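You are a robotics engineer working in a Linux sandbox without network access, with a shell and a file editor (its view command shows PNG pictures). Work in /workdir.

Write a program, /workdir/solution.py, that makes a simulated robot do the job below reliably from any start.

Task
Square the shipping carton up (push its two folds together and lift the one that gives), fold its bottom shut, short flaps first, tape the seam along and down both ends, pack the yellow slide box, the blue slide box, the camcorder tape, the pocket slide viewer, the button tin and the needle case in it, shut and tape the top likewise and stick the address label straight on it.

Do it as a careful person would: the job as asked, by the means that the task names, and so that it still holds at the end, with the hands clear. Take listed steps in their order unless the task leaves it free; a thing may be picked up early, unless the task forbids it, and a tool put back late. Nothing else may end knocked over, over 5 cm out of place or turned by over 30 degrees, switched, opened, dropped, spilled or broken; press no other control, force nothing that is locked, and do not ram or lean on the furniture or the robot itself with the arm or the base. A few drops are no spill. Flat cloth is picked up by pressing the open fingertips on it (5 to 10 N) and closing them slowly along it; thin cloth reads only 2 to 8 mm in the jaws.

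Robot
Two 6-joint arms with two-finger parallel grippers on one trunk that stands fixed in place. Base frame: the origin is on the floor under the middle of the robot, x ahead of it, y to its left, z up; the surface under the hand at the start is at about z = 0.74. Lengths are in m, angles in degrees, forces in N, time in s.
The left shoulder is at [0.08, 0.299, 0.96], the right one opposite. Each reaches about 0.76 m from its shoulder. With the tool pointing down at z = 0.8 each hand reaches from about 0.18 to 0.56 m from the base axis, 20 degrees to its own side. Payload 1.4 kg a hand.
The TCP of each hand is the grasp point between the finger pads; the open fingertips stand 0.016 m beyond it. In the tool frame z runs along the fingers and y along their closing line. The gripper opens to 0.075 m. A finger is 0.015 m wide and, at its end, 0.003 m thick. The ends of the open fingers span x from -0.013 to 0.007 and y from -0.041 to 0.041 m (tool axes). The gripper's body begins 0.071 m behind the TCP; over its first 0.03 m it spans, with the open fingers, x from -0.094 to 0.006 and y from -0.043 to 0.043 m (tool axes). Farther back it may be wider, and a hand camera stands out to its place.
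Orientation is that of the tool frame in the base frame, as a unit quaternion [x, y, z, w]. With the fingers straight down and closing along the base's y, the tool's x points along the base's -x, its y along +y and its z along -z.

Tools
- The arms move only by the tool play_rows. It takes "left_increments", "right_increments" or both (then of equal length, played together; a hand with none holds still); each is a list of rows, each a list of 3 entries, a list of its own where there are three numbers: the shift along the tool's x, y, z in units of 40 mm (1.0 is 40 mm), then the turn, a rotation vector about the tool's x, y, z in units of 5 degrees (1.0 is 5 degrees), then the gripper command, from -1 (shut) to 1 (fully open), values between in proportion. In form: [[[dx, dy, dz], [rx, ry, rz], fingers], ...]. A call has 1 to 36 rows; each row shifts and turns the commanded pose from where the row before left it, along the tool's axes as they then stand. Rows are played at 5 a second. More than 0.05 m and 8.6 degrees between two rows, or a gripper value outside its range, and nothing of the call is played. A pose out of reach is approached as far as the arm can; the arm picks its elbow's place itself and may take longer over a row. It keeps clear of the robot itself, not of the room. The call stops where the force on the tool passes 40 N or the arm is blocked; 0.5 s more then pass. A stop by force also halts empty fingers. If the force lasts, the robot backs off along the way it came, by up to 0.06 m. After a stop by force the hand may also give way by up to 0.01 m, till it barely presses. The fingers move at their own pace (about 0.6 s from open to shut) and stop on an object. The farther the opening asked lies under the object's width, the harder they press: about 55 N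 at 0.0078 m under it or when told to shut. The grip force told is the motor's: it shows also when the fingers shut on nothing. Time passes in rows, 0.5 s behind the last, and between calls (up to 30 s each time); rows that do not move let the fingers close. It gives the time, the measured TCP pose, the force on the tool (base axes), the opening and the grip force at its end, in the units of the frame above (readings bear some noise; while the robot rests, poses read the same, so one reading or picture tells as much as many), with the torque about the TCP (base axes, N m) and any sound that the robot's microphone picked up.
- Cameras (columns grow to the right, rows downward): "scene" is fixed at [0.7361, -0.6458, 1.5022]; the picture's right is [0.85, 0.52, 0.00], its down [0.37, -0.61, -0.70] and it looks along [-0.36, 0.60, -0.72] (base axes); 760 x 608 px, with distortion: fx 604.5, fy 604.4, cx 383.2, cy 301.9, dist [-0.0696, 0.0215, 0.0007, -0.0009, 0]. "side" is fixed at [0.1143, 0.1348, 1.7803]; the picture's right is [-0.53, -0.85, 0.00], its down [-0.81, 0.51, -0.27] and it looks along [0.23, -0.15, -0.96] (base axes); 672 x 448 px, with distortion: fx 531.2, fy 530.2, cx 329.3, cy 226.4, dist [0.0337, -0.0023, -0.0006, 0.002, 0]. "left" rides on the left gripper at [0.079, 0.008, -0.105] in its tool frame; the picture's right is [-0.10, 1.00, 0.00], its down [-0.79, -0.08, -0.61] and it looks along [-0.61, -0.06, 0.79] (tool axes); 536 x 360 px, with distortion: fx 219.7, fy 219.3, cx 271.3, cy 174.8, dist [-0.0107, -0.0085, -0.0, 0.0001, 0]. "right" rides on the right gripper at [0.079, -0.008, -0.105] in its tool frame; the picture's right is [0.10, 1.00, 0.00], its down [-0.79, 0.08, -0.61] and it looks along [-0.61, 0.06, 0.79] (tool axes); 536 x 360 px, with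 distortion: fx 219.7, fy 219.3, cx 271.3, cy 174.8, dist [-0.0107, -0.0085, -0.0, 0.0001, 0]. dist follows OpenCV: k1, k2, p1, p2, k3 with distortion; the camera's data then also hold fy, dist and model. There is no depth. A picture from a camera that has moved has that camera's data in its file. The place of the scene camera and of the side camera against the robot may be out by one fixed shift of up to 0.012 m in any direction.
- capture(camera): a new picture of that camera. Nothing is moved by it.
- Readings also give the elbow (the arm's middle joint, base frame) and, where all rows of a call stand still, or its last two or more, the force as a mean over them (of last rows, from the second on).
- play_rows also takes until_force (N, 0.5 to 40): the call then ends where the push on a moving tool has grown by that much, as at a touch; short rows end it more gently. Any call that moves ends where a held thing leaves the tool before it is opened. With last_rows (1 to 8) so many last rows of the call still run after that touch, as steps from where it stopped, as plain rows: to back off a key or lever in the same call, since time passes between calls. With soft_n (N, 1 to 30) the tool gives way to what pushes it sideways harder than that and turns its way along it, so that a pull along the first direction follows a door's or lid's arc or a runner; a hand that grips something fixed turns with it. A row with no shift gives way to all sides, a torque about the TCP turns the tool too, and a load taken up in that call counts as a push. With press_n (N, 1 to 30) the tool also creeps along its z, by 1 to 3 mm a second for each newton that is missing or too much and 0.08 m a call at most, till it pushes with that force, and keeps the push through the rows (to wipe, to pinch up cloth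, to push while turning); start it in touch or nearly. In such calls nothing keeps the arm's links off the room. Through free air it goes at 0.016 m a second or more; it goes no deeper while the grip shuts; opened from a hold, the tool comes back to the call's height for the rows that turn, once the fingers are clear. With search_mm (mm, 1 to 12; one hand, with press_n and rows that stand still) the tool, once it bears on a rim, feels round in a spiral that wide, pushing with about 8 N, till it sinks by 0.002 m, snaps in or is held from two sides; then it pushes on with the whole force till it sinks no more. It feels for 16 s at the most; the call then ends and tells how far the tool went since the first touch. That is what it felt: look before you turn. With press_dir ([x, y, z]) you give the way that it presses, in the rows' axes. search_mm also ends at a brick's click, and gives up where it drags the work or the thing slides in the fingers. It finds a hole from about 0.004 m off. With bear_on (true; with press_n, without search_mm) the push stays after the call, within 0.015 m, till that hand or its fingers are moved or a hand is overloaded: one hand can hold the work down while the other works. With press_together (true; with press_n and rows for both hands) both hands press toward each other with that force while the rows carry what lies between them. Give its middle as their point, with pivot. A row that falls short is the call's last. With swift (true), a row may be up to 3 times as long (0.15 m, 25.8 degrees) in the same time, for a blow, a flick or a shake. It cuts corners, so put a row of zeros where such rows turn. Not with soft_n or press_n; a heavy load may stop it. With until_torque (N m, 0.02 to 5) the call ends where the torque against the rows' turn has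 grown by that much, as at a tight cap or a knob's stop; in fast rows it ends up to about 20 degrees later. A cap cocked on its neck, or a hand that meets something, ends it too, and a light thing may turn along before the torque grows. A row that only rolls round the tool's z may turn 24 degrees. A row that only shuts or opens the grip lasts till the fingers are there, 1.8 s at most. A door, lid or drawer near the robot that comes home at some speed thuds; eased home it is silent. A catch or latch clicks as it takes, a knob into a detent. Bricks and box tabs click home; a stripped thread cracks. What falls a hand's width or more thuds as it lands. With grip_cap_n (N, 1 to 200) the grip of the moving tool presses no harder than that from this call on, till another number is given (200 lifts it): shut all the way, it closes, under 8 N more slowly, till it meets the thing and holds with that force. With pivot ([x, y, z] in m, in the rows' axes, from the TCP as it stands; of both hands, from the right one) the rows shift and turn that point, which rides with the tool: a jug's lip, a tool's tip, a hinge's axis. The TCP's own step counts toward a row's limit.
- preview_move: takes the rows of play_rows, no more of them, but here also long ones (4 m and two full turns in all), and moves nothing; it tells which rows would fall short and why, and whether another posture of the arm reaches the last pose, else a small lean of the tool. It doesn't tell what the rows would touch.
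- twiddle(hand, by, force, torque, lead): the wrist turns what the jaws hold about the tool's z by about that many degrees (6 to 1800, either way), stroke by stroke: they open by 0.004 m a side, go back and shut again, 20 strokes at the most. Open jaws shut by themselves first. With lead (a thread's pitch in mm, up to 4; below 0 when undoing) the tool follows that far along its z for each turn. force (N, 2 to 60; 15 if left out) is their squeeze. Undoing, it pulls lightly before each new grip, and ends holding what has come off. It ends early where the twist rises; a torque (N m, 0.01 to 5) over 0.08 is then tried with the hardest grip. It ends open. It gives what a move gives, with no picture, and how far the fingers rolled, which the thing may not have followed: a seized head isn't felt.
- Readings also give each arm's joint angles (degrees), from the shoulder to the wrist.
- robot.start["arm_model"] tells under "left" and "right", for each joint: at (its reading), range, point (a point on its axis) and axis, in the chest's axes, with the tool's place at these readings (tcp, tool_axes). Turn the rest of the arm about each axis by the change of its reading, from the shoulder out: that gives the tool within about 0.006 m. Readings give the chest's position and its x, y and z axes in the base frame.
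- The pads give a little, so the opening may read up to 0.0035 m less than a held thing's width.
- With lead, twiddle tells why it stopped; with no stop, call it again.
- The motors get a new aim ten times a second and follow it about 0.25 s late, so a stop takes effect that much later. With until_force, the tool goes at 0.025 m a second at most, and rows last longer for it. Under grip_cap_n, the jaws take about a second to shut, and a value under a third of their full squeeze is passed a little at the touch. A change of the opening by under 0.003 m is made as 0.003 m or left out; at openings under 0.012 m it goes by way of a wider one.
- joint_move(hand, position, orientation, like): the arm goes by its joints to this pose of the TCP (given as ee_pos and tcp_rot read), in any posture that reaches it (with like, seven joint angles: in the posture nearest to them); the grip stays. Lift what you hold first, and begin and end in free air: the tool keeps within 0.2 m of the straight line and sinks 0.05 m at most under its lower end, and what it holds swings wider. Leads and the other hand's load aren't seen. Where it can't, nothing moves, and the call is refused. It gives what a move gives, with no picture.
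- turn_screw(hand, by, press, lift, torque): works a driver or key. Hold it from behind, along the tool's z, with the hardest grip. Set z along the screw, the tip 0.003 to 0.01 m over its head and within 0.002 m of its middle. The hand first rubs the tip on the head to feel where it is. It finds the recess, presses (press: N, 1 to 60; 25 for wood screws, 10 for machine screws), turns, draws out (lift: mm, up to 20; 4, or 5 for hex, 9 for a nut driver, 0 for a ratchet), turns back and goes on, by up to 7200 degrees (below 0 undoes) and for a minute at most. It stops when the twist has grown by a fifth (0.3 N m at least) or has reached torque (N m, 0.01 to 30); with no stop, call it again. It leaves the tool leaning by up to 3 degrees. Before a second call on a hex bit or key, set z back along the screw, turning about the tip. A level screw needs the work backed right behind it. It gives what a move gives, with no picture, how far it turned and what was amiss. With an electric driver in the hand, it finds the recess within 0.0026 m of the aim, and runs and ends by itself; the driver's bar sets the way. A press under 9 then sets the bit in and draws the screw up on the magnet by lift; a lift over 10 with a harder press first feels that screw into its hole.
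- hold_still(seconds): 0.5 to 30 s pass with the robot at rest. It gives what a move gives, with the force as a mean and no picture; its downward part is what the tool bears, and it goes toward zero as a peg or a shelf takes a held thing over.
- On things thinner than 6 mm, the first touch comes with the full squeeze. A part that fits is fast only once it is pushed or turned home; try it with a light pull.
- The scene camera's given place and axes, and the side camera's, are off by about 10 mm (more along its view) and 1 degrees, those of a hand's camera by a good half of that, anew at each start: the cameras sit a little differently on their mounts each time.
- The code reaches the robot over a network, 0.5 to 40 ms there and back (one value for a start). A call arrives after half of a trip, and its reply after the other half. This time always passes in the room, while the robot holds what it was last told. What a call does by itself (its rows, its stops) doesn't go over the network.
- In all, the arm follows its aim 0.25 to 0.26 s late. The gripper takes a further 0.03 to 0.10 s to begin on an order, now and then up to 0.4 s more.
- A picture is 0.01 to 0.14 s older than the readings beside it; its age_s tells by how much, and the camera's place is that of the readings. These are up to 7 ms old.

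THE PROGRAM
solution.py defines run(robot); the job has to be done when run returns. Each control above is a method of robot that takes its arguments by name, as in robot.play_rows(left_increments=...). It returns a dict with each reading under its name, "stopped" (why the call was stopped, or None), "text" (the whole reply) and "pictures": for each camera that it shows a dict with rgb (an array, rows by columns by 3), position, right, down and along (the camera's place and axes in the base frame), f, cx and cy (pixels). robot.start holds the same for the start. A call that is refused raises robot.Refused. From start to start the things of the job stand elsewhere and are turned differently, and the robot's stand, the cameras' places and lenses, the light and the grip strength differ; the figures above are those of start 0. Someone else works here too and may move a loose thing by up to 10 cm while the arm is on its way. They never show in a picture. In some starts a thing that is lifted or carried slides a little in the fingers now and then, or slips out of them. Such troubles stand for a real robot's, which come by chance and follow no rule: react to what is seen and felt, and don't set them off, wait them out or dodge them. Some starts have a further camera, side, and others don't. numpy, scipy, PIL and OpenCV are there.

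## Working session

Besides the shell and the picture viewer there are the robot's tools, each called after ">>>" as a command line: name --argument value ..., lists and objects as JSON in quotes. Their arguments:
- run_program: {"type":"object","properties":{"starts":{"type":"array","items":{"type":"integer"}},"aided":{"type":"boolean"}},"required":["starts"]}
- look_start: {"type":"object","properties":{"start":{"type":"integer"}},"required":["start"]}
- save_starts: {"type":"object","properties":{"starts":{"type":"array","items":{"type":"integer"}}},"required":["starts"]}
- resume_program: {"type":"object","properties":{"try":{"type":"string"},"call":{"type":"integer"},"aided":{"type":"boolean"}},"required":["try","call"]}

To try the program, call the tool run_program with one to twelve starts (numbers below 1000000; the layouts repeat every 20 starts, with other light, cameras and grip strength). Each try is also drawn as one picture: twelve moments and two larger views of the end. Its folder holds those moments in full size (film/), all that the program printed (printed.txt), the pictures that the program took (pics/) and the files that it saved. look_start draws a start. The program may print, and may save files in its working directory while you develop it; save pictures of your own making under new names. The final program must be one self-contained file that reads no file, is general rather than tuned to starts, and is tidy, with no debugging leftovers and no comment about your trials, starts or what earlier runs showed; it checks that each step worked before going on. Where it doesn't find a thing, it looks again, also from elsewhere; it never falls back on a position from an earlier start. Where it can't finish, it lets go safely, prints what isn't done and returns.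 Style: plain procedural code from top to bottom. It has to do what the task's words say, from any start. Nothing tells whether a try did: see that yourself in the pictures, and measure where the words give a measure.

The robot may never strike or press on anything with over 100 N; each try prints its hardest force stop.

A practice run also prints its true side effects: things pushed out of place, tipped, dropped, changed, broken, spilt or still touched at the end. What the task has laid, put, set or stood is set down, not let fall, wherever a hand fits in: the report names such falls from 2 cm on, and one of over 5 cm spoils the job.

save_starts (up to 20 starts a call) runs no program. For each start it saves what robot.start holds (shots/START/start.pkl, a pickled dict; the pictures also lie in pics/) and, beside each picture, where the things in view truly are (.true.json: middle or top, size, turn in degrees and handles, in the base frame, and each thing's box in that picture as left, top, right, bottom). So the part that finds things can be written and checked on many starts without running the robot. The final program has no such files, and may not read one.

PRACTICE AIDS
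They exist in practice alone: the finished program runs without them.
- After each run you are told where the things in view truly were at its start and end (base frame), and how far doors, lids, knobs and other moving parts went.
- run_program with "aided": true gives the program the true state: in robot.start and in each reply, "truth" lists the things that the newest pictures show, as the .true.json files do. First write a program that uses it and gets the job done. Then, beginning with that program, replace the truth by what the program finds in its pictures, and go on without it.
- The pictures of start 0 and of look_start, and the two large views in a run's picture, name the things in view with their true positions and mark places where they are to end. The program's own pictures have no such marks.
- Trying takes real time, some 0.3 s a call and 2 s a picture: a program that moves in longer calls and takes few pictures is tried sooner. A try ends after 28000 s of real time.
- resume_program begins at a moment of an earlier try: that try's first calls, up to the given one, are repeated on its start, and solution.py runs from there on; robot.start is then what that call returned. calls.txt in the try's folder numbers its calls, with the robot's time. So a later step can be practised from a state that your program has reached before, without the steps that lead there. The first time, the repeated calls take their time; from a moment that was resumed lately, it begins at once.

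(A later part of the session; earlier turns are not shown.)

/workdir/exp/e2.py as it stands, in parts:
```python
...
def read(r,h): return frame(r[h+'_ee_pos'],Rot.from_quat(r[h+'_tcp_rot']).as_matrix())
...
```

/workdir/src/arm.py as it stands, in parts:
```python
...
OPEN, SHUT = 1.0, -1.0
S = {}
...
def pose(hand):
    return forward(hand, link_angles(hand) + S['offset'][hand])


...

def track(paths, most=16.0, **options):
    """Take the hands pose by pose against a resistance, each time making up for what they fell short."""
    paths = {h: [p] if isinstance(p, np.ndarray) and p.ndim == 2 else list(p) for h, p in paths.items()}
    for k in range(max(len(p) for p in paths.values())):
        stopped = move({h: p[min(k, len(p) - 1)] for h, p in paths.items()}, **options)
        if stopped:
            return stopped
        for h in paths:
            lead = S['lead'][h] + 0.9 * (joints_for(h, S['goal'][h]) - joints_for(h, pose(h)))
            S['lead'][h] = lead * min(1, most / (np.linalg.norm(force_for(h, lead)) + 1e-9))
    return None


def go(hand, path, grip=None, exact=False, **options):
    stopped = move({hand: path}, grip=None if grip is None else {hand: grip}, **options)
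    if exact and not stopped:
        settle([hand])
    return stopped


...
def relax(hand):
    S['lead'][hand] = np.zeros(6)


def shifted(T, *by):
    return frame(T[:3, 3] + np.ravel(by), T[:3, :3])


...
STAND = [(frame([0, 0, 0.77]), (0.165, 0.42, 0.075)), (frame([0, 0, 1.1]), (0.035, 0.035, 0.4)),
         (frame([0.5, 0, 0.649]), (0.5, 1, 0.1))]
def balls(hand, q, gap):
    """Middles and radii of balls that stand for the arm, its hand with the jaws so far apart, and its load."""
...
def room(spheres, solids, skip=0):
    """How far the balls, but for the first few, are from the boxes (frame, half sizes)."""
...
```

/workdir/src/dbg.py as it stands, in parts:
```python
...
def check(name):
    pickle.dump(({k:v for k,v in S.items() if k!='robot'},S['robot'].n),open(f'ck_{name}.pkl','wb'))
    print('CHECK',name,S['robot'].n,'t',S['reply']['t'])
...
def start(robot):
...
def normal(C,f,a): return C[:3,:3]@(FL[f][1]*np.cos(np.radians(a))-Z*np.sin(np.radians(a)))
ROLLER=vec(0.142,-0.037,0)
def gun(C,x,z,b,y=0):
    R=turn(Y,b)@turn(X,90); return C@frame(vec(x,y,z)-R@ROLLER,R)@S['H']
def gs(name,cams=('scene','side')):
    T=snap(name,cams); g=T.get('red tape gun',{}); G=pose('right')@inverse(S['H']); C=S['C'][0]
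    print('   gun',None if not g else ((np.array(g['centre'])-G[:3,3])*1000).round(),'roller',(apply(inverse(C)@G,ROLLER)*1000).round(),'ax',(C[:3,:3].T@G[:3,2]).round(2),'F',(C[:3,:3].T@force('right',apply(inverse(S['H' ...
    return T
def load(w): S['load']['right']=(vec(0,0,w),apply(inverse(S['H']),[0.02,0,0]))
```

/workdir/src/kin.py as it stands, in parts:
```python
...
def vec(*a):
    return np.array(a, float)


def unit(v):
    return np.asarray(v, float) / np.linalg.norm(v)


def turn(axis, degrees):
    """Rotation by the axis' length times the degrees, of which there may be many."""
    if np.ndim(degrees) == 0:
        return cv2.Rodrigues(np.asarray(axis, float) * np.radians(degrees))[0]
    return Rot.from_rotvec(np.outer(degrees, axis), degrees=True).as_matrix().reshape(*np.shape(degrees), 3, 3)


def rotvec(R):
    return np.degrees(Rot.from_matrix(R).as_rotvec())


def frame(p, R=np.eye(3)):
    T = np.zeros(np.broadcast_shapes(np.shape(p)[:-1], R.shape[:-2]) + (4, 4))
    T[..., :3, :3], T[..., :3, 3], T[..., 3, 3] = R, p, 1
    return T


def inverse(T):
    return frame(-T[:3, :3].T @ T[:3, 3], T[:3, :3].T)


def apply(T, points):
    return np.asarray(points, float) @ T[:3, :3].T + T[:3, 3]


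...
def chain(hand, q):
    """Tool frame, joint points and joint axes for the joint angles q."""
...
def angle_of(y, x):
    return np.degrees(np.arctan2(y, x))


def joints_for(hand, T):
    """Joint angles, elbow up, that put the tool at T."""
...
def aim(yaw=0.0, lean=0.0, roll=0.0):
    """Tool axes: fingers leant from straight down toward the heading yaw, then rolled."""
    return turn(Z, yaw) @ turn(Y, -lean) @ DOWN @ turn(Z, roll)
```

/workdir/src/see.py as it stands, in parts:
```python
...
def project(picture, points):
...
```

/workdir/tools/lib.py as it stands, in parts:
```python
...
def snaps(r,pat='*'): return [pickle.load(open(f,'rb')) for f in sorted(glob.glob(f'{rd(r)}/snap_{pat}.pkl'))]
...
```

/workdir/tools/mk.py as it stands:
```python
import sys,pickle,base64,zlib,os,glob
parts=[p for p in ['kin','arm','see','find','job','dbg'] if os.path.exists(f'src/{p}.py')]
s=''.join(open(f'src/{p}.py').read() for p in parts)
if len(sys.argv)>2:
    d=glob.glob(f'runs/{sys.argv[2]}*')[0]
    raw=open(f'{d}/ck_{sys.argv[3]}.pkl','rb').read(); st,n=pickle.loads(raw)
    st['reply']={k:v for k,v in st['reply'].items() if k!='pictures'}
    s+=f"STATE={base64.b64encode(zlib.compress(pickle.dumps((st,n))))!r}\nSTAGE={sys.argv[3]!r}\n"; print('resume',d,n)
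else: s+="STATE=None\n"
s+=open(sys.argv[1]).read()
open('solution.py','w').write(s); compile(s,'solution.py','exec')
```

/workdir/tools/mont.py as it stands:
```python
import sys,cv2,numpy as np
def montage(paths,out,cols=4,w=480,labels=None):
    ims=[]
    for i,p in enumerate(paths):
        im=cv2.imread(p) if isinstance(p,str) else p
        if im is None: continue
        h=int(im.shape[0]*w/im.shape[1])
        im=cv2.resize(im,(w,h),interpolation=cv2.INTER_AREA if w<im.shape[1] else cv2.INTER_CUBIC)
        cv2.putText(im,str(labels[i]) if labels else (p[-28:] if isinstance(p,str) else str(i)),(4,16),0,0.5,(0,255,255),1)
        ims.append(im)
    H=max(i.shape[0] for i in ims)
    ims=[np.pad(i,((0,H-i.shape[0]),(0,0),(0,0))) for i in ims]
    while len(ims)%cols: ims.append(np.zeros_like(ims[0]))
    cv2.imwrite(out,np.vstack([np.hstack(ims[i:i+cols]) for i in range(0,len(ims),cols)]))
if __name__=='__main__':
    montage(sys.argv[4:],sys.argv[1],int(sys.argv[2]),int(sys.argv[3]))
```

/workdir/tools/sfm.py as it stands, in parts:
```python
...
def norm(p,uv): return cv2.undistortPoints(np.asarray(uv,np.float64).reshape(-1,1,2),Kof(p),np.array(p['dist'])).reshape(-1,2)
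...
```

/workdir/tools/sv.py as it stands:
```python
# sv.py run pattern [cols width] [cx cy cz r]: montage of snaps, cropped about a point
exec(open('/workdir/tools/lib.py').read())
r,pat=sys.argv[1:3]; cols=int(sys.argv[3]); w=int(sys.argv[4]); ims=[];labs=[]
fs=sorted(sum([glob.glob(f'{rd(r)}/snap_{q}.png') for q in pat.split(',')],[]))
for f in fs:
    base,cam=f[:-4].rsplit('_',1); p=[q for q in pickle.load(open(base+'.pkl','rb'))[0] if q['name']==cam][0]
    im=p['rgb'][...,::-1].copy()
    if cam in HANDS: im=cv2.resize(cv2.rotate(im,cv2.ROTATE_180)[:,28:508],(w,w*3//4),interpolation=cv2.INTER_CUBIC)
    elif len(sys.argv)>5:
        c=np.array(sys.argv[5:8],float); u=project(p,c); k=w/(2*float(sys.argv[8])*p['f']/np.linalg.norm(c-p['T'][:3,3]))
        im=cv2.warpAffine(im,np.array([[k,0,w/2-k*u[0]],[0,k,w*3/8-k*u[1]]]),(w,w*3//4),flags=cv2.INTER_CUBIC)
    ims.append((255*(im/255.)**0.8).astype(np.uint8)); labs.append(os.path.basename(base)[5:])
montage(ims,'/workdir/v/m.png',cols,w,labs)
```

>>> resume_program --try "047_start14" --call 271 --aided true

```text
start 14: the program ran to its end; ended at 331 s after 72 calls; force stops 1, the hardest at 40 N; side effects: keep carton back bottom is still touched; keep carton front bottom is still touched; keep gun is still touched; picture: runs/049_start14/film.png
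truly, at the start (base frame, m): shipping carton middle [0.313, 0.042, 0.751], turned -90.0 degrees; yellow slide box middle [0.533, 0.291, 0.762], turned 116.0 degrees; shipping carton inside top [0.271, 0.042, 0.827], turned -90.0 degrees; blue slide box middle [0.485, 0.381, 0.764], turned 169.0 degrees; camcorder tape middle [0.336, 0.228, 0.758], turned 0.0 degrees; pocket slide viewer middle [0.231, 0.227, 0.766], turned -90.0 degrees; button tin middle [0.268, 0.307, 0.762], turned -74.0 degrees; needle case middle [0.345, 0.374, 0.759], turned 103.0 degrees; address label middle [0.421, -0.457, 0.824], turned -90.0 degrees; shipping carton back bottom flap middle [0.227, -0.108, 0.76], turned to 0.0 degrees (shut 90.0, open 0.0); shipping carton back wall middle [0.314, -0.107, 0.76], turned to 178.0 degrees (shut 90.0, open 0.0); shipping carton front bottom flap middle [0.226, 0.042, 0.751], turned to 0.0 degrees (shut 90.0, open 0.0); packing board middle [0.343, -0.062, 0.744], turned -90.0 degrees; shipping carton left bottom flap middle [0.23, 0.077, 0.757], turned to 0.0 degrees (shut 90.0, open 0.0); shipping carton left wall middle [0.312, 0.078, 0.757], turned to 2.0 degrees (shut 90.0, open 0.0); shipping carton right bottom flap middle [0.232, -0.143, 0.753], turned to -0.0 degrees (shut 90.0, open 0.0)
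truly, at the end (base frame, m): shipping carton middle [0.287, -0.086, 0.873], turned -82.0 degrees; yellow slide box middle [0.534, 0.291, 0.762], turned 115.0 degrees; shipping carton inside top [0.364, -0.075, 0.913], turned -82.0 degrees; blue slide box middle [0.485, 0.381, 0.764], turned 169.0 degrees; camcorder tape middle [0.336, 0.228, 0.758], turned 0.0 degrees; pocket slide viewer middle [0.231, 0.227, 0.766], turned -90.0 degrees; button tin middle [0.268, 0.307, 0.762], turned -74.0 degrees; needle case middle [0.345, 0.374, 0.759], turned 103.0 degrees; address label middle [0.421, -0.457, 0.824], turned -90.0 degrees; shipping carton left bottom flap middle [0.354, -0.003, 0.915], turned to 90.0 degrees (shut 90.0, open 0.0); shipping carton back bottom flap middle [0.403, -0.071, 0.919], turned to 89.2 degrees (shut 90.0, open 0.0); red tape gun middle [0.41, -0.148, 1.073], turned 10.0 degrees; shipping carton left wall middle [0.348, 0.035, 0.871], turned to 89.5 degrees (shut 90.0, open 0.0); shipping carton front bottom flap middle [0.326, -0.081, 0.92], turned to 90.3 degrees (shut 90.0, open 0.0); shipping carton back wall middle [0.44, -0.066, 0.869], turned to 90.5 degrees (shut 90.0, open 0.0); shipping carton right bottom flap middle [0.375, -0.149, 0.915], turned to 90.0 degrees (shut 90.0, open 0.0)
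truly, parts that move: shipping carton back bottom flap turns from 90 (shut) to 0 (open) degrees: 0 at the start, 0 to 89.2 on the way, 89.2 at the end; shipping carton back wall turns from 90 (shut) to 0 (open) degrees: 178 at the start, 90.5 to 178 on the way, 90.5 at the end; shipping carton front bottom flap turns from 90 (shut) to 0 (open) degrees: 0 at the start, 0 to 90.3 on the way, 90.3 at the end; shipping carton left bottom flap turns from 90 (shut) to 0 (open) degrees: 0 at the start, 0 to 90 on the way, 90 at the end; shipping carton left wall turns from 90 (shut) to 0 (open) degrees: 2 at the start, 2 to 89.5 on the way, 89.5 at the end; shipping carton right bottom flap turns from 90 (shut) to 0 (open) degrees: -0 at the start, -0 to 90 on the way, 90 at the end; shipping carton left top flap turns from 90 (shut) to 0 (open) degrees: -0.6 at the start, -0.6 to -0.6 on the way, -0.6 at the end; shipping carton right wall turns from 90 (shut) to 0 (open) degrees: 89.1 at the start, 89.1 to 89.1 on the way, 89.1 at the end
], 'handles': [[0.27, -0.438, 0.778]]}
  STOP 287 stopped in row 1 (right hand): the force on the tool passed its limit at 40 N (the readings are from after the stop); the commanded pose is now the measured one
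1 grip [0.296, -0.085, 0.873] -82.0 90 lbf=86 lw=89 fbf=40 bbf=49 bw=90
   gun [ -0.   6. -22.] roller [150.   8. -42.] ax [ 0.05 -0.21  0.98] F [ 0.4  0.4 -0.1] []
2 over [0.295, -0.085, 0.873] -82.0 90 lbf=86 lw=89 fbf=40 bbf=49 bw=90 ltf=0
   gun [18. -2. -5.] roller [194.   4.  16.] ax [ 0.01 -1.   -0.03] F [ 0.3 -1.2  0.7] []
    right [ 0.415 -0.33   1.06 ] err [-0.5 -0.2 -2. ] [-1.1 -2.   0.8] F [-1.0, 1.2, -5.5] w 0.0216
CHECK gun 300 t 306.3
3 held [0.294, -0.085, 0.873] -82.0 91 lbf=90 bbf=85 lw=89 fbf=90 bw=90 rbf=90
      l [ 0.366 -0.005  0.926] e[ 4 -3  6] f[  0.6  -1.6 -14.2]
    carton [ 0.37  -0.075  0.873] x [ 0.136 -0.991  0.001] z [0.009 0.003 1.   ] head -82.2 th 89 res 0.0016
CHECK held 312 t 315.6
4 near [0.294, -0.085, 0.873] -82.0 91 lbf=90 bbf=85 lw=89 fbf=90 bw=90 rbf=90
   gun [19. -2. -6.] roller [139.   6.  -1.] ax [ 0.   -1.   -0.03] F [-0.4 -0.1 -0. ] []
5 p2 [0.294, -0.085, 0.873] -82.0 91 lbf=90 bbf=85 lw=89 fbf=90 bw=90 rbf=90
   gun [19. -3. -5.] roller [133.   7.  -1.] ax [-0.02 -1.   -0.03] F [-3.4  2.  -2.5] []
6 p4 [0.294, -0.085, 0.873] -82.0 91 lbf=90 bbf=85 lw=89 fbf=90 bw=90 rbf=90
   gun [19. -3. -5.] roller [133.   7.  -2.] ax [-0.02 -1.   -0.04] F [-4.9  0.5 -1.1] []
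7 p6 [0.294, -0.085, 0.873] -82.0 91 lbf=90 bbf=85 lw=89 fbf=90 bw=90 rbf=90
   gun [19. -4. -6.] roller [131.   7.  -1.] ax [-0.02 -1.   -0.04] F [-6.1 -1.4  0.5] []
CHECK pressed 326 t 323.1
8 up [0.293, -0.085, 0.873] -82.0 91 lbf=90 bbf=85 lw=89 fbf=90 bw=90 rbf=90
   gun [19. -3. -5.] roller [131.   4.  14.] ax [-0.02 -1.   -0.02] F [-3.2 -4.2  3.8] []
9 up [0.293, -0.085, 0.873] -82.0 91 lbf=90 bbf=85 lw=89 fbf=90 bw=90 rbf=90
   gun [19. -3. -6.] roller [132.   4.  33.] ax [-0.02 -1.   -0.02] F [-3.3 -3.8  3.4] []
10 corner [0.293, -0.085, 0.873] -82.0 91 lbf=90 bbf=85 lw=89 fbf=90 bw=90 rbf=90
   gun [21. -4. -5.] roller [98. 14. 68.] ax [ 0.03 -1.   -0.06] F [-0.7  2.2 -4.4] []
11 top [0.288, -0.086, 0.873] -82.0 91 lbf=90 bbf=88 lw=89 fbf=90 bw=90 rbf=90
   gun [22. -4. -6.] roller [73. 13. 66.] ax [ 0.01 -1.   -0.05] F [ -2.    3.7 -11.3] []
12 top [0.287, -0.086, 0.873] -82.0 91 lbf=90 bbf=89 lw=89 fbf=90 bw=90 rbf=90
   gun [23. -4. -6.] roller [31. 13. 65.] ax [ 0.   -1.   -0.05] F [ -2.1   3.6 -11.3] []
CHECK top 343 t 330.4
```

```bash
cd /workdir && head -5 runs/049*/printed.txt; python3 tools/sv.py 049 '07*,09*,10*scene,12*' 3 560 0.38 -0.16 0.95 0.16
```

```text
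0 parked [0.296, -0.087, 0.873] -82.0 90 lbf=86 lw=89 fbf=40 bbf=49 bw=90
{'name': 'red tape gun', 'centre': [0.289, -0.344, 0.778], 'size': [0.307, 0.125, 0.058], 'yaw': 68.0, 'tilt': 0, 'foot_top_z': [0.749, 0.807], 'handles': [[0.27, -0.438, 0.778]]}
  STOP 287 stopped in row 1 (right hand): the force on the tool passed its limit at 40 N (the readings are from after the stop); the commanded pose is now the measured one
1 grip [0.296, -0.085, 0.873] -82.0 90 lbf=86 lw=89 fbf=40 bbf=49 bw=90
   gun [ -0.   6. -22.] roller [150.   8. -42.] ax [ 0.05 -0.21  0.98] F [ 0.4  0.4 -0.1] []
```

View /workdir/v/m.png

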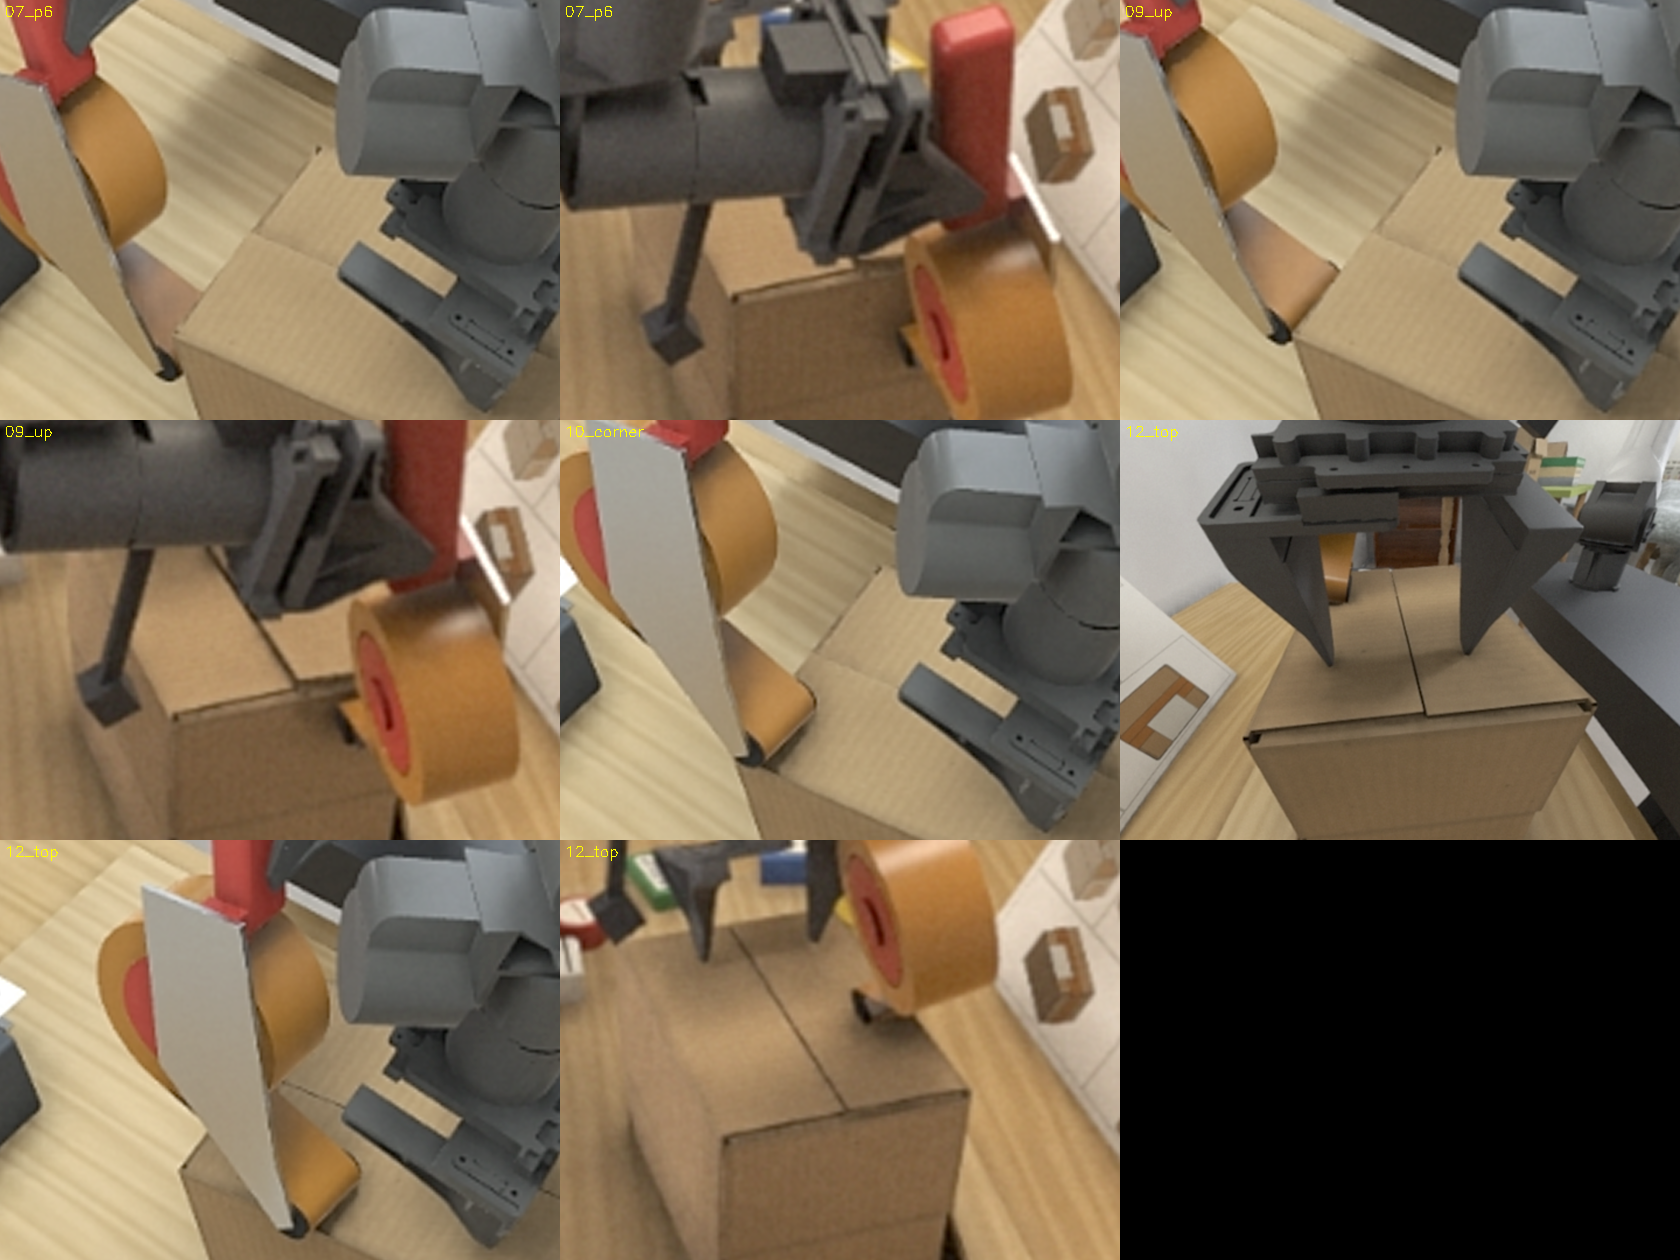

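```bash
cd /workdir && sed -n 280,292p runs/049*/calls.txt | cut -c1-420; cat > /tmp/z.py <<'E'
exec(open('/workdir/tools/lib.py').read())
ims=[]
for r,pat,cam in (('049','00*','scene'),('049','00*','side'),('049','00*','right'),('049','01*','right'),('049','02*','scene'),('017','03*','scene'),('017','03*','side'),('017','00*','scene'),('017','14*','scene')):
    out,T,_,_=snaps(r,pat)[0]; p=[q for q in out if q['name']==cam][0]; g=T.get('red tape gun',{'centre':[0.354,-0.315,0.778],'yaw':5,'tilt':0})
    c=np.array(g['centre'])+(turn(Z,g['yaw'])@vec(0.08,-0.01,0) if g['tilt']<20 else vec(0,0,-0.08))
    im=p['rgb'][...,::-1].copy(); w=560
    if cam=='right': ims.append(cv2.resize(cv2.rotate(im,cv2.ROTATE_180)[:,28:508],(w,w*3//4))); continue
    u=project(p,c); k=w/(2*0.11*p['f']/np.linalg.norm(c-p['T'][:3,3]))
    ims.append(cv2.warpAffine(im,np.array([[k,0,w/2-k*u[0]],[0,k,w*3/8-k*u[1]]]),(w,w*3//4),flags=cv2.INTER_LANCZOS4))
montage(ims,'/workdir/v/m.png',3,560,['']*9)
E
python3 /tmp/z.py
```

```text
280 282.0 s play_rows
281 283.2 s play_rows
282 283.2 s capture
283 283.2 s capture
284 283.3 s capture
285 288.8 s play_rows
286 290.7 s play_rows
287 291.9 s play_rows
288 293.4 s play_rows
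289 293.4 s capture
290 293.5 s capture
291 296.1 s play_rows
292 302.7 s play_rows
```

View /workdir/v/m.png

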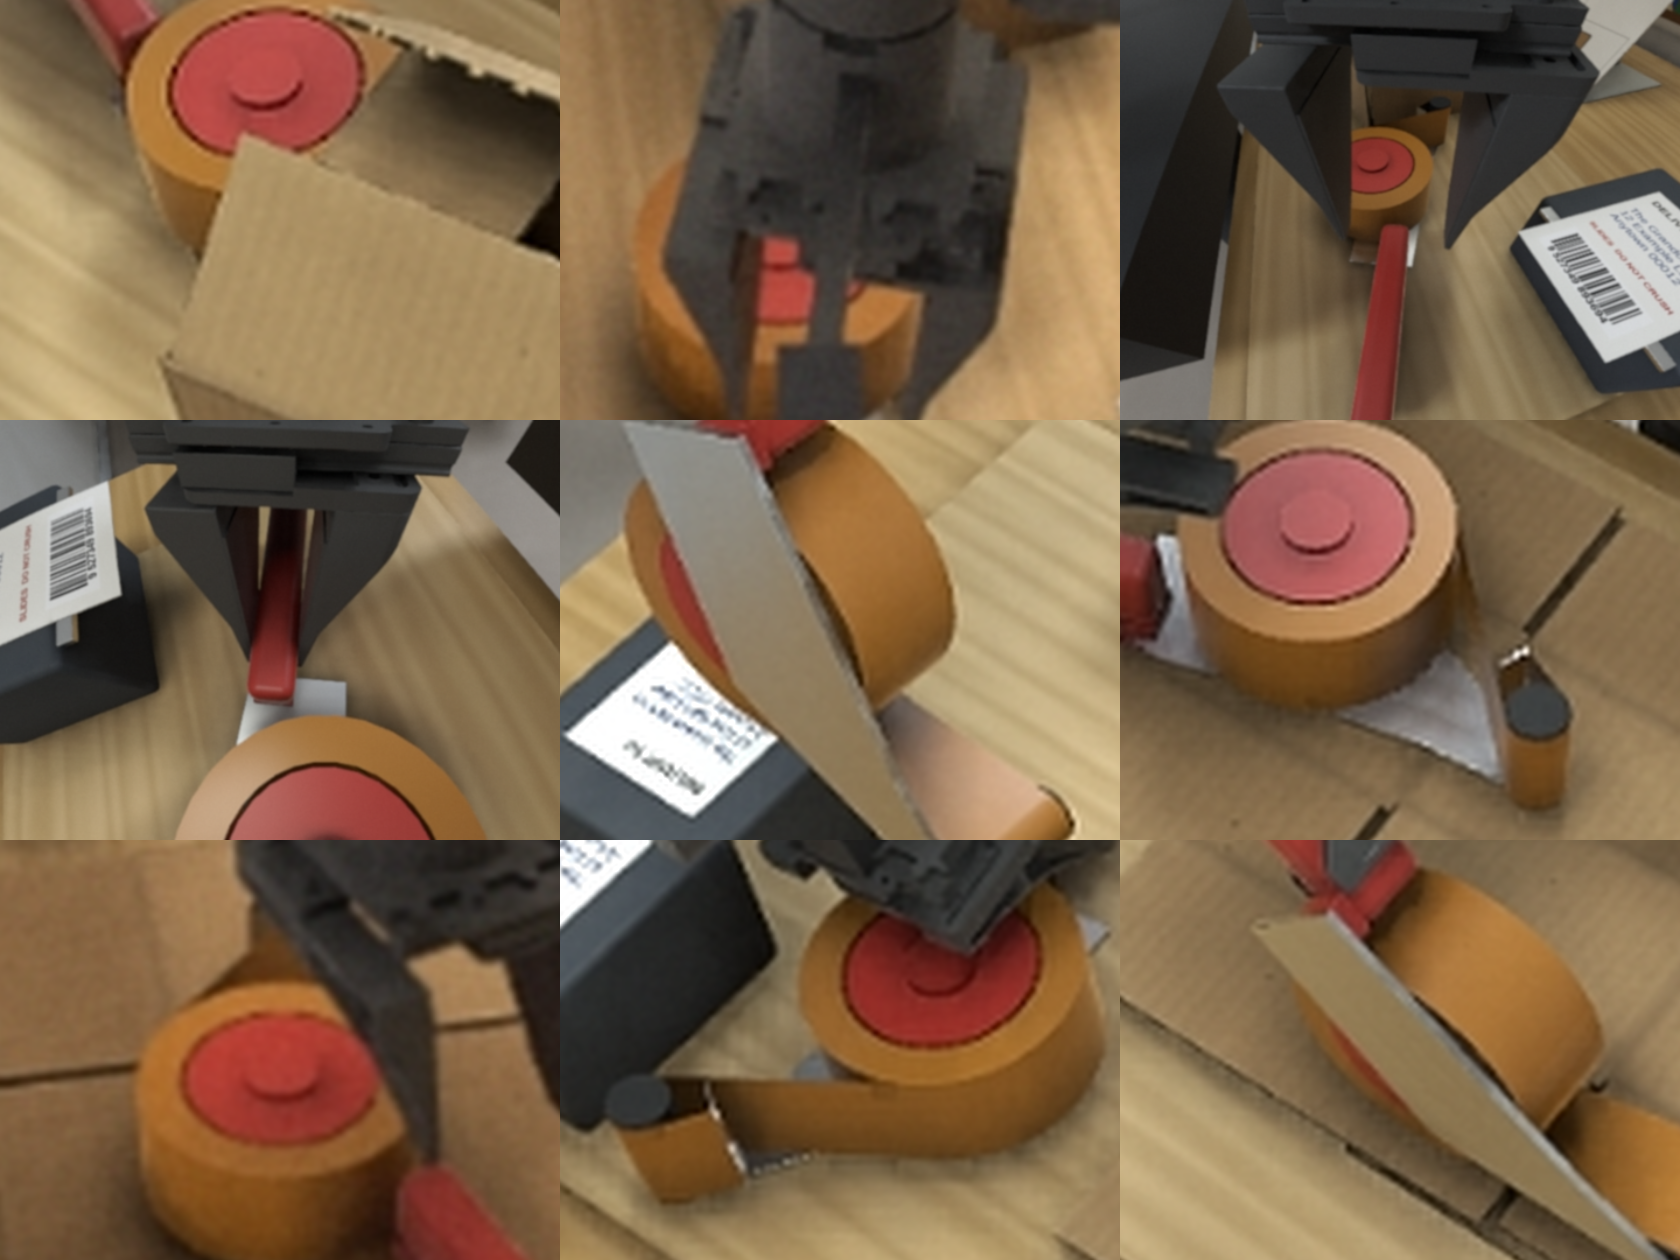

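```bash
cd /workdir && cat > /tmp/z.py <<'E'
exec(open('/workdir/tools/lib.py').read())
out,T,P,rep=snaps('049','01*')[0]; g=T['red tape gun']; print(g)
G=frame(g['centre'],turn(Z,g['yaw'])); H=inverse(G)@P['right']; print(H, rotvec(H[:3,:3]))
H0=frame([-0.04,-0.017,-0.004],aim(0,10,180)); G0=frame([0.289,-0.344,0.778],turn(Z,68))
q=joints_for('right',G0@H0); print(q,joints_for('right',P['right']))
c,r=balls('right',q,0.05)
for k in range(len(r)): 
    d=room((c[k:k+1],r[k:k+1]),STAND)
    if d<0.03: print(k,c[k],d)
print(chain('right',q)[1])
E
python3 /tmp/z.py
```

```text
{'name': 'red tape gun', 'centre': [0.316, -0.334, 0.781], 'size': [0.307, 0.125, 0.058], 'yaw': 66.0, 'tilt': 8, 'foot_top_z': [0.744, 0.818], 'handles': [[0.293, -0.426, 0.783]]}
[[ 0.946  0.02   0.325 -0.044]
 [ 0.066 -0.989 -0.131 -0.022]
 [ 0.319  0.145 -0.937  0.015]
 [ 0.     0.     0.     1.   ]] [169.573   3.776  28.183]
[-37.295  19.948  47.829  24.886   9.642  74.481] [-38.887  18.032  48.102  21.221  20.339  73.037]
0 [ 0.267 -0.376  0.763] 0.009167114716866018
1 [ 0.314 -0.395  0.763] 0.009167114716866018
2 [ 0.263 -0.382  0.777] 0.020244638301381436
3 [ 0.313 -0.402  0.777] 0.020244638301381436
[[ 0.06  -0.3    0.96 ]
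 [ 0.076 -0.312  0.96 ]
 [ 0.148 -0.367  1.208]
 [ 0.265 -0.456  1.004]
 [ 0.263 -0.454  0.93 ]
 [ 0.274 -0.428  0.766]]
```

```bash
cd /workdir && cat >> src/dbg.py <<'E'
def true_H(T):
    g=T['red tape gun']; G=pose('right')@inverse(S['H']); a=unit(G[:3,:3]@vec(-0.094,-0.0176,0)); b=unit(np.array(g['handles'][0])-g['centre']); k=np.cross(a,b)
    G=frame(g['centre'],turn(k,57.3)@G[:3,:3]); S['H']=inverse(G)@pose('right'); print('   H',S['H'][:3,3],'turned',(k*57.3).round(1),g['yaw'],g['tilt'],angle_of(G[1,2],G[0,2]))
E
cat > exp/e30.py <<'E'
def run(robot):
    st=start(robot); L='left'; R='right'
    C,th=S['C']; RC=C[:3,:3]
    true_H(gs('h')); S['contact'][R]=apply(inverse(S['H']),ROLLER); load(5)
    go(R,gun(C,0.14,0.0,110),speed=0.05,exact=True); gs('near')
    for f in (3,7):
        go(R,gun(C,0.124,0.0,110),push={R:RC@vec(-f,0,0)},least=3); gs('p%d'%f)
    check('pressed')
    for z in (0.02,0.04):
        go(R,gun(C,0.124,z,110),push={R:RC@vec(-5,0,0)},least=3); gs('up')
    go(R,[gun(C,0.122,0.056,105),gun(C,0.11,0.062,95)],push={R:RC@vec(-1,0,0)},least=3); gs('corner')
    for x in (0.09,0.05):
        go(R,gun(C,x,0.062,95),push={R:RC@vec(-1,0,-8)},least=4); gs('top',['scene','side',L])
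    check('top')
E
python3 tools/mk.py exp/e30.py 049 held
```

```text
resume runs/049_start14 312
```

>>> resume_program --try "049_start14" --call 312 --aided true

```text
start 14: the program ran to its end; ended at 329 s after 31 calls; force stops 1, the hardest at 40 N; side effects: keep carton back bottom is still touched; keep carton front bottom is still touched; keep gun is still touched; picture: runs/050_start14/film.png
truly, at the start (base frame, m): shipping carton middle [0.313, 0.042, 0.751], turned -90.0 degrees; yellow slide box middle [0.533, 0.291, 0.762], turned 116.0 degrees; shipping carton inside top [0.271, 0.042, 0.827], turned -90.0 degrees; blue slide box middle [0.485, 0.381, 0.764], turned 169.0 degrees; camcorder tape middle [0.336, 0.228, 0.758], turned 0.0 degrees; pocket slide viewer middle [0.231, 0.227, 0.766], turned -90.0 degrees; button tin middle [0.268, 0.307, 0.762], turned -74.0 degrees; needle case middle [0.345, 0.374, 0.759], turned 103.0 degrees; address label middle [0.421, -0.457, 0.824], turned -90.0 degrees; shipping carton back bottom flap middle [0.227, -0.108, 0.76], turned to 0.0 degrees (shut 90.0, open 0.0); shipping carton back wall middle [0.314, -0.107, 0.76], turned to 178.0 degrees (shut 90.0, open 0.0); shipping carton front bottom flap middle [0.226, 0.042, 0.751], turned to 0.0 degrees (shut 90.0, open 0.0); packing board middle [0.343, -0.062, 0.744], turned -90.0 degrees; shipping carton left bottom flap middle [0.23, 0.077, 0.757], turned to 0.0 degrees (shut 90.0, open 0.0); shipping carton left wall middle [0.312, 0.078, 0.757], turned to 2.0 degrees (shut 90.0, open 0.0); shipping carton right bottom flap middle [0.232, -0.143, 0.753], turned to -0.0 degrees (shut 90.0, open 0.0)
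truly, at the end (base frame, m): shipping carton middle [0.292, -0.085, 0.873], turned -82.0 degrees; yellow slide box middle [0.534, 0.291, 0.762], turned 115.0 degrees; shipping carton inside top [0.368, -0.074, 0.914], turned -82.0 degrees; blue slide box middle [0.485, 0.381, 0.764], turned 169.0 degrees; camcorder tape middle [0.336, 0.228, 0.758], turned 0.0 degrees; pocket slide viewer middle [0.231, 0.227, 0.766], turned -90.0 degrees; button tin middle [0.268, 0.307, 0.762], turned -74.0 degrees; needle case middle [0.345, 0.374, 0.759], turned 103.0 degrees; address label middle [0.421, -0.457, 0.824], turned -90.0 degrees; shipping carton left bottom flap middle [0.358, -0.002, 0.916], turned to 90.0 degrees (shut 90.0, open 0.0); shipping carton back bottom flap middle [0.407, -0.07, 0.922], turned to 86.0 degrees (shut 90.0, open 0.0); red tape gun middle [0.362, -0.225, 1.0], turned -130.0 degrees; shipping carton left wall middle [0.353, 0.036, 0.872], turned to 89.5 degrees (shut 90.0, open 0.0); shipping carton front bottom flap middle [0.33, -0.079, 0.92], turned to 90.3 degrees (shut 90.0, open 0.0); shipping carton back wall middle [0.444, -0.065, 0.871], turned to 90.5 degrees (shut 90.0, open 0.0); shipping carton right bottom flap middle [0.379, -0.148, 0.916], turned to 90.0 degrees (shut 90.0, open 0.0)
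truly, parts that move: shipping carton back bottom flap turns from 90 (shut) to 0 (open) degrees: 0 at the start, 0 to 86 on the way, 86 at the end; shipping carton back wall turns from 90 (shut) to 0 (open) degrees: 178 at the start, 90.5 to 178 on the way, 90.5 at the end; shipping carton front bottom flap turns from 90 (shut) to 0 (open) degrees: 0 at the start, 0 to 90.3 on the way, 90.3 at the end; shipping carton left bottom flap turns from 90 (shut) to 0 (open) degrees: 0 at the start, 0 to 90 on the way, 90 at the end; shipping carton left wall turns from 90 (shut) to 0 (open) degrees: 2 at the start, 2 to 89.5 on the way, 89.5 at the end; shipping carton right bottom flap turns from 90 (shut) to 0 (open) degrees: -0 at the start, -0 to 90 on the way, 90 at the end; shipping carton left top flap turns from 90 (shut) to 0 (open) degrees: -0.6 at the start, -0.6 to -0.6 on the way, -0.6 at the end; shipping carton right wall turns from 90 (shut) to 0 (open) degrees: 89.1 at the start, 89.1 to 89.1 on the way, 89.1 at the end
0 h [0.294, -0.085, 0.873] -82.0 91 lbf=90 bbf=85 lw=89 fbf=90 bw=90 rbf=90
   gun [17. -2. -6.] roller [196.   8.  16.] ax [ 0.02 -1.   -0.03] F [ 0.3 -1.1  0.6] []
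   H [-0.046 -0.024  0.004] turned [ 1.6 -9.3 -0.5] 58.0 101 -171.26834170832612
1 near [0.294, -0.085, 0.873] -82.0 91 lbf=90 bbf=85 lw=89 fbf=90 bw=90 rbf=90
   gun [ 1.  1. -0.] roller [144.   6.  -2.] ax [ 0.01 -1.   -0.04] F [-1.1  1.7 -2.2] []
2 p3 [0.294, -0.085, 0.873] -82.0 91 lbf=90 bbf=85 lw=89 fbf=90 bw=90 rbf=90
   gun [ 1.  1. -1.] roller [139.   5. -10.] ax [-0.02 -1.   -0.04] F [-5.5  3.1 -4. ] []
3 p7 [0.293, -0.085, 0.873] -82.0 91 lbf=90 bbf=85 lw=89 fbf=90 bw=90 rbf=90
   gun [ 2. -0. -1.] roller [136.   5. -10.] ax [-0.01 -1.   -0.04] F [-9.   2.3 -3. ] []
CHECK pressed 326 t 322.0
  TXT 327 heard: rip
4 up [0.293, -0.085, 0.873] -82.0 91 lbf=90 bbf=85 lw=89 fbf=90 bw=90 rbf=90
   gun [ 2. -0. -1.] roller [136.   5.   8.] ax [-0.02 -1.   -0.04] F [-5.8 -0.8  0.4] []
  TXT 330 heard: rip
5 up [0.293, -0.085, 0.873] -82.0 91 lbf=90 bbf=85 lw=89 fbf=90 bw=90 rbf=90
   gun [ 2.  0. -1.] roller [136.   6.  29.] ax [-0.01 -1.   -0.04] F [-6.2  0.4 -1. ] []
6 corner [0.293, -0.085, 0.873] -82.0 91 lbf=90 bbf=85 lw=89 fbf=90 bw=90 rbf=90
   gun [ 3. -3. -2.] roller [127.  15.  57.] ax [-0.02 -1.   -0.06] F [-3.1  1.8 -4.6] []
7 top [0.292, -0.085, 0.873] -82.0 91 lbf=90 bbf=86 lw=89 fbf=90 bw=90 rbf=90
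   gun [ -5.  -2. -16.] roller [135. -30.  12.] ax [-0.04 -0.99  0.12] F [-3.9  1.3 -7.8] []
8 top [0.292, -0.085, 0.873] -82.0 91 lbf=90 bbf=86 lw=89 fbf=90 bw=90 rbf=90
   gun [ 3. -1. -4.] roller [134. -61. -12.] ax [-0.06 -0.98  0.21] F [-5.2  0.7 -5.1] []
CHECK top 343 t 329.3
```

```bash
cd /workdir && python3 tools/sv.py 050 '03*,05*,06*,08*' 3 520 0.38 -0.16 0.93 0.14
```

```text
(no output)
```

View /workdir/v/m.png

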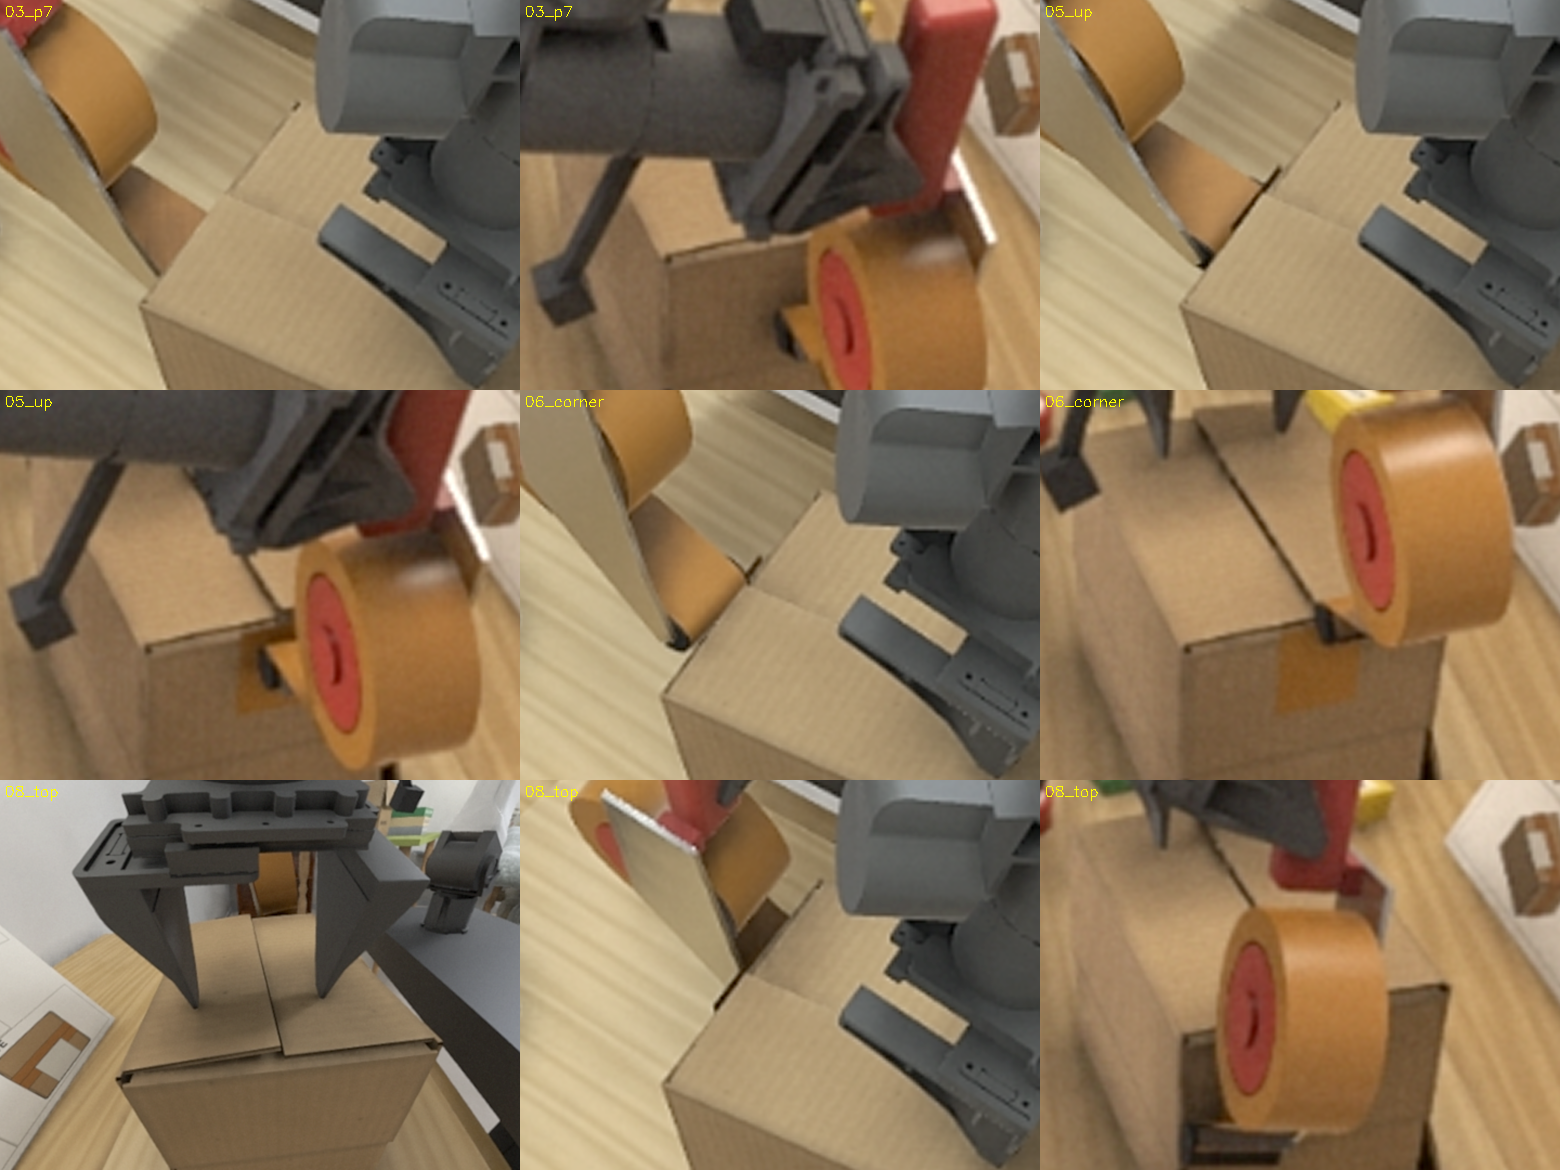

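```bash
cd /workdir
python3 - <<'E'
s=open('src/arm.py').read()
s=s.replace("def track(paths, most=16.0, **options):","def track(paths, most=16.0, **options):")
s=s.replace('''            lead = S['lead'][h] + 0.9 * (joints_for(h, S['goal'][h]) - joints_for(h, pose(h)))
''','''            pressed = S['push'][h] / (np.linalg.norm(S['push'][h]) + 1e-9)
            beyond = apply(pose(h), S['contact'][h]) - apply(S['goal'][h], S['contact'][h])
            wanted = shifted(S['goal'][h], pressed * np.clip(pressed @ beyond, -0.012, 0.006))
            lead = S['lead'][h] + 0.9 * (joints_for(h, wanted) - joints_for(h, pose(h)))
''')
open('src/arm.py','w').write(s)
s=open('src/dbg.py').read().replace("ROLLER=vec(0.142,-0.037,0)","ROLLER=vec(0.141,-0.050,0)")
open('src/dbg.py','w').write(s)
E
cat > exp/e31.py <<'E'
def run(robot):
    st=start(robot); L='left'; R='right'
    C,th=S['C']; RC=C[:3,:3]; S['contact'][R]=apply(inverse(S['H']),ROLLER)
    def step(x,z,b,fx,fz,cams=('side',)):
        track({R:gun(C,x,z,b)},push={R:RC@vec(fx,0,fz)},speed=0.06,most=8); return gs('x%dz%d'%(x*1000,z*1000),cams)
    for z in (0.005,0.02,0.035): step(0.124,z,110,-4,0)
    step(0.123,0.05,108,-1.5,0); step(0.118,0.064,105,0,0); step(0.108,0.068,105,0,0); step(0.096,0.066,105,0,0,['side','scene',L])
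    step(0.09,0.062,105,0,-3); step(0.075,0.062,105,0,-3); step(0.06,0.062,105,0,-6); step(0.04,0.062,105,0,-6);step(0.02,0.062,105,0,-6,['side','scene',L]); check('top')
    relax(L); go(L,shifted(S['goal'][L],0,0,0.06),speed=0.04); gs('letgo',['side','scene',L]); check('letgo')
    go(R,gun(C,0.02,0.075,105),speed=0.04); gs('lift',['side','scene',L])
E
python3 tools/mk.py exp/e31.py 050 pressed
```

```text
resume runs/050_start14 326
```

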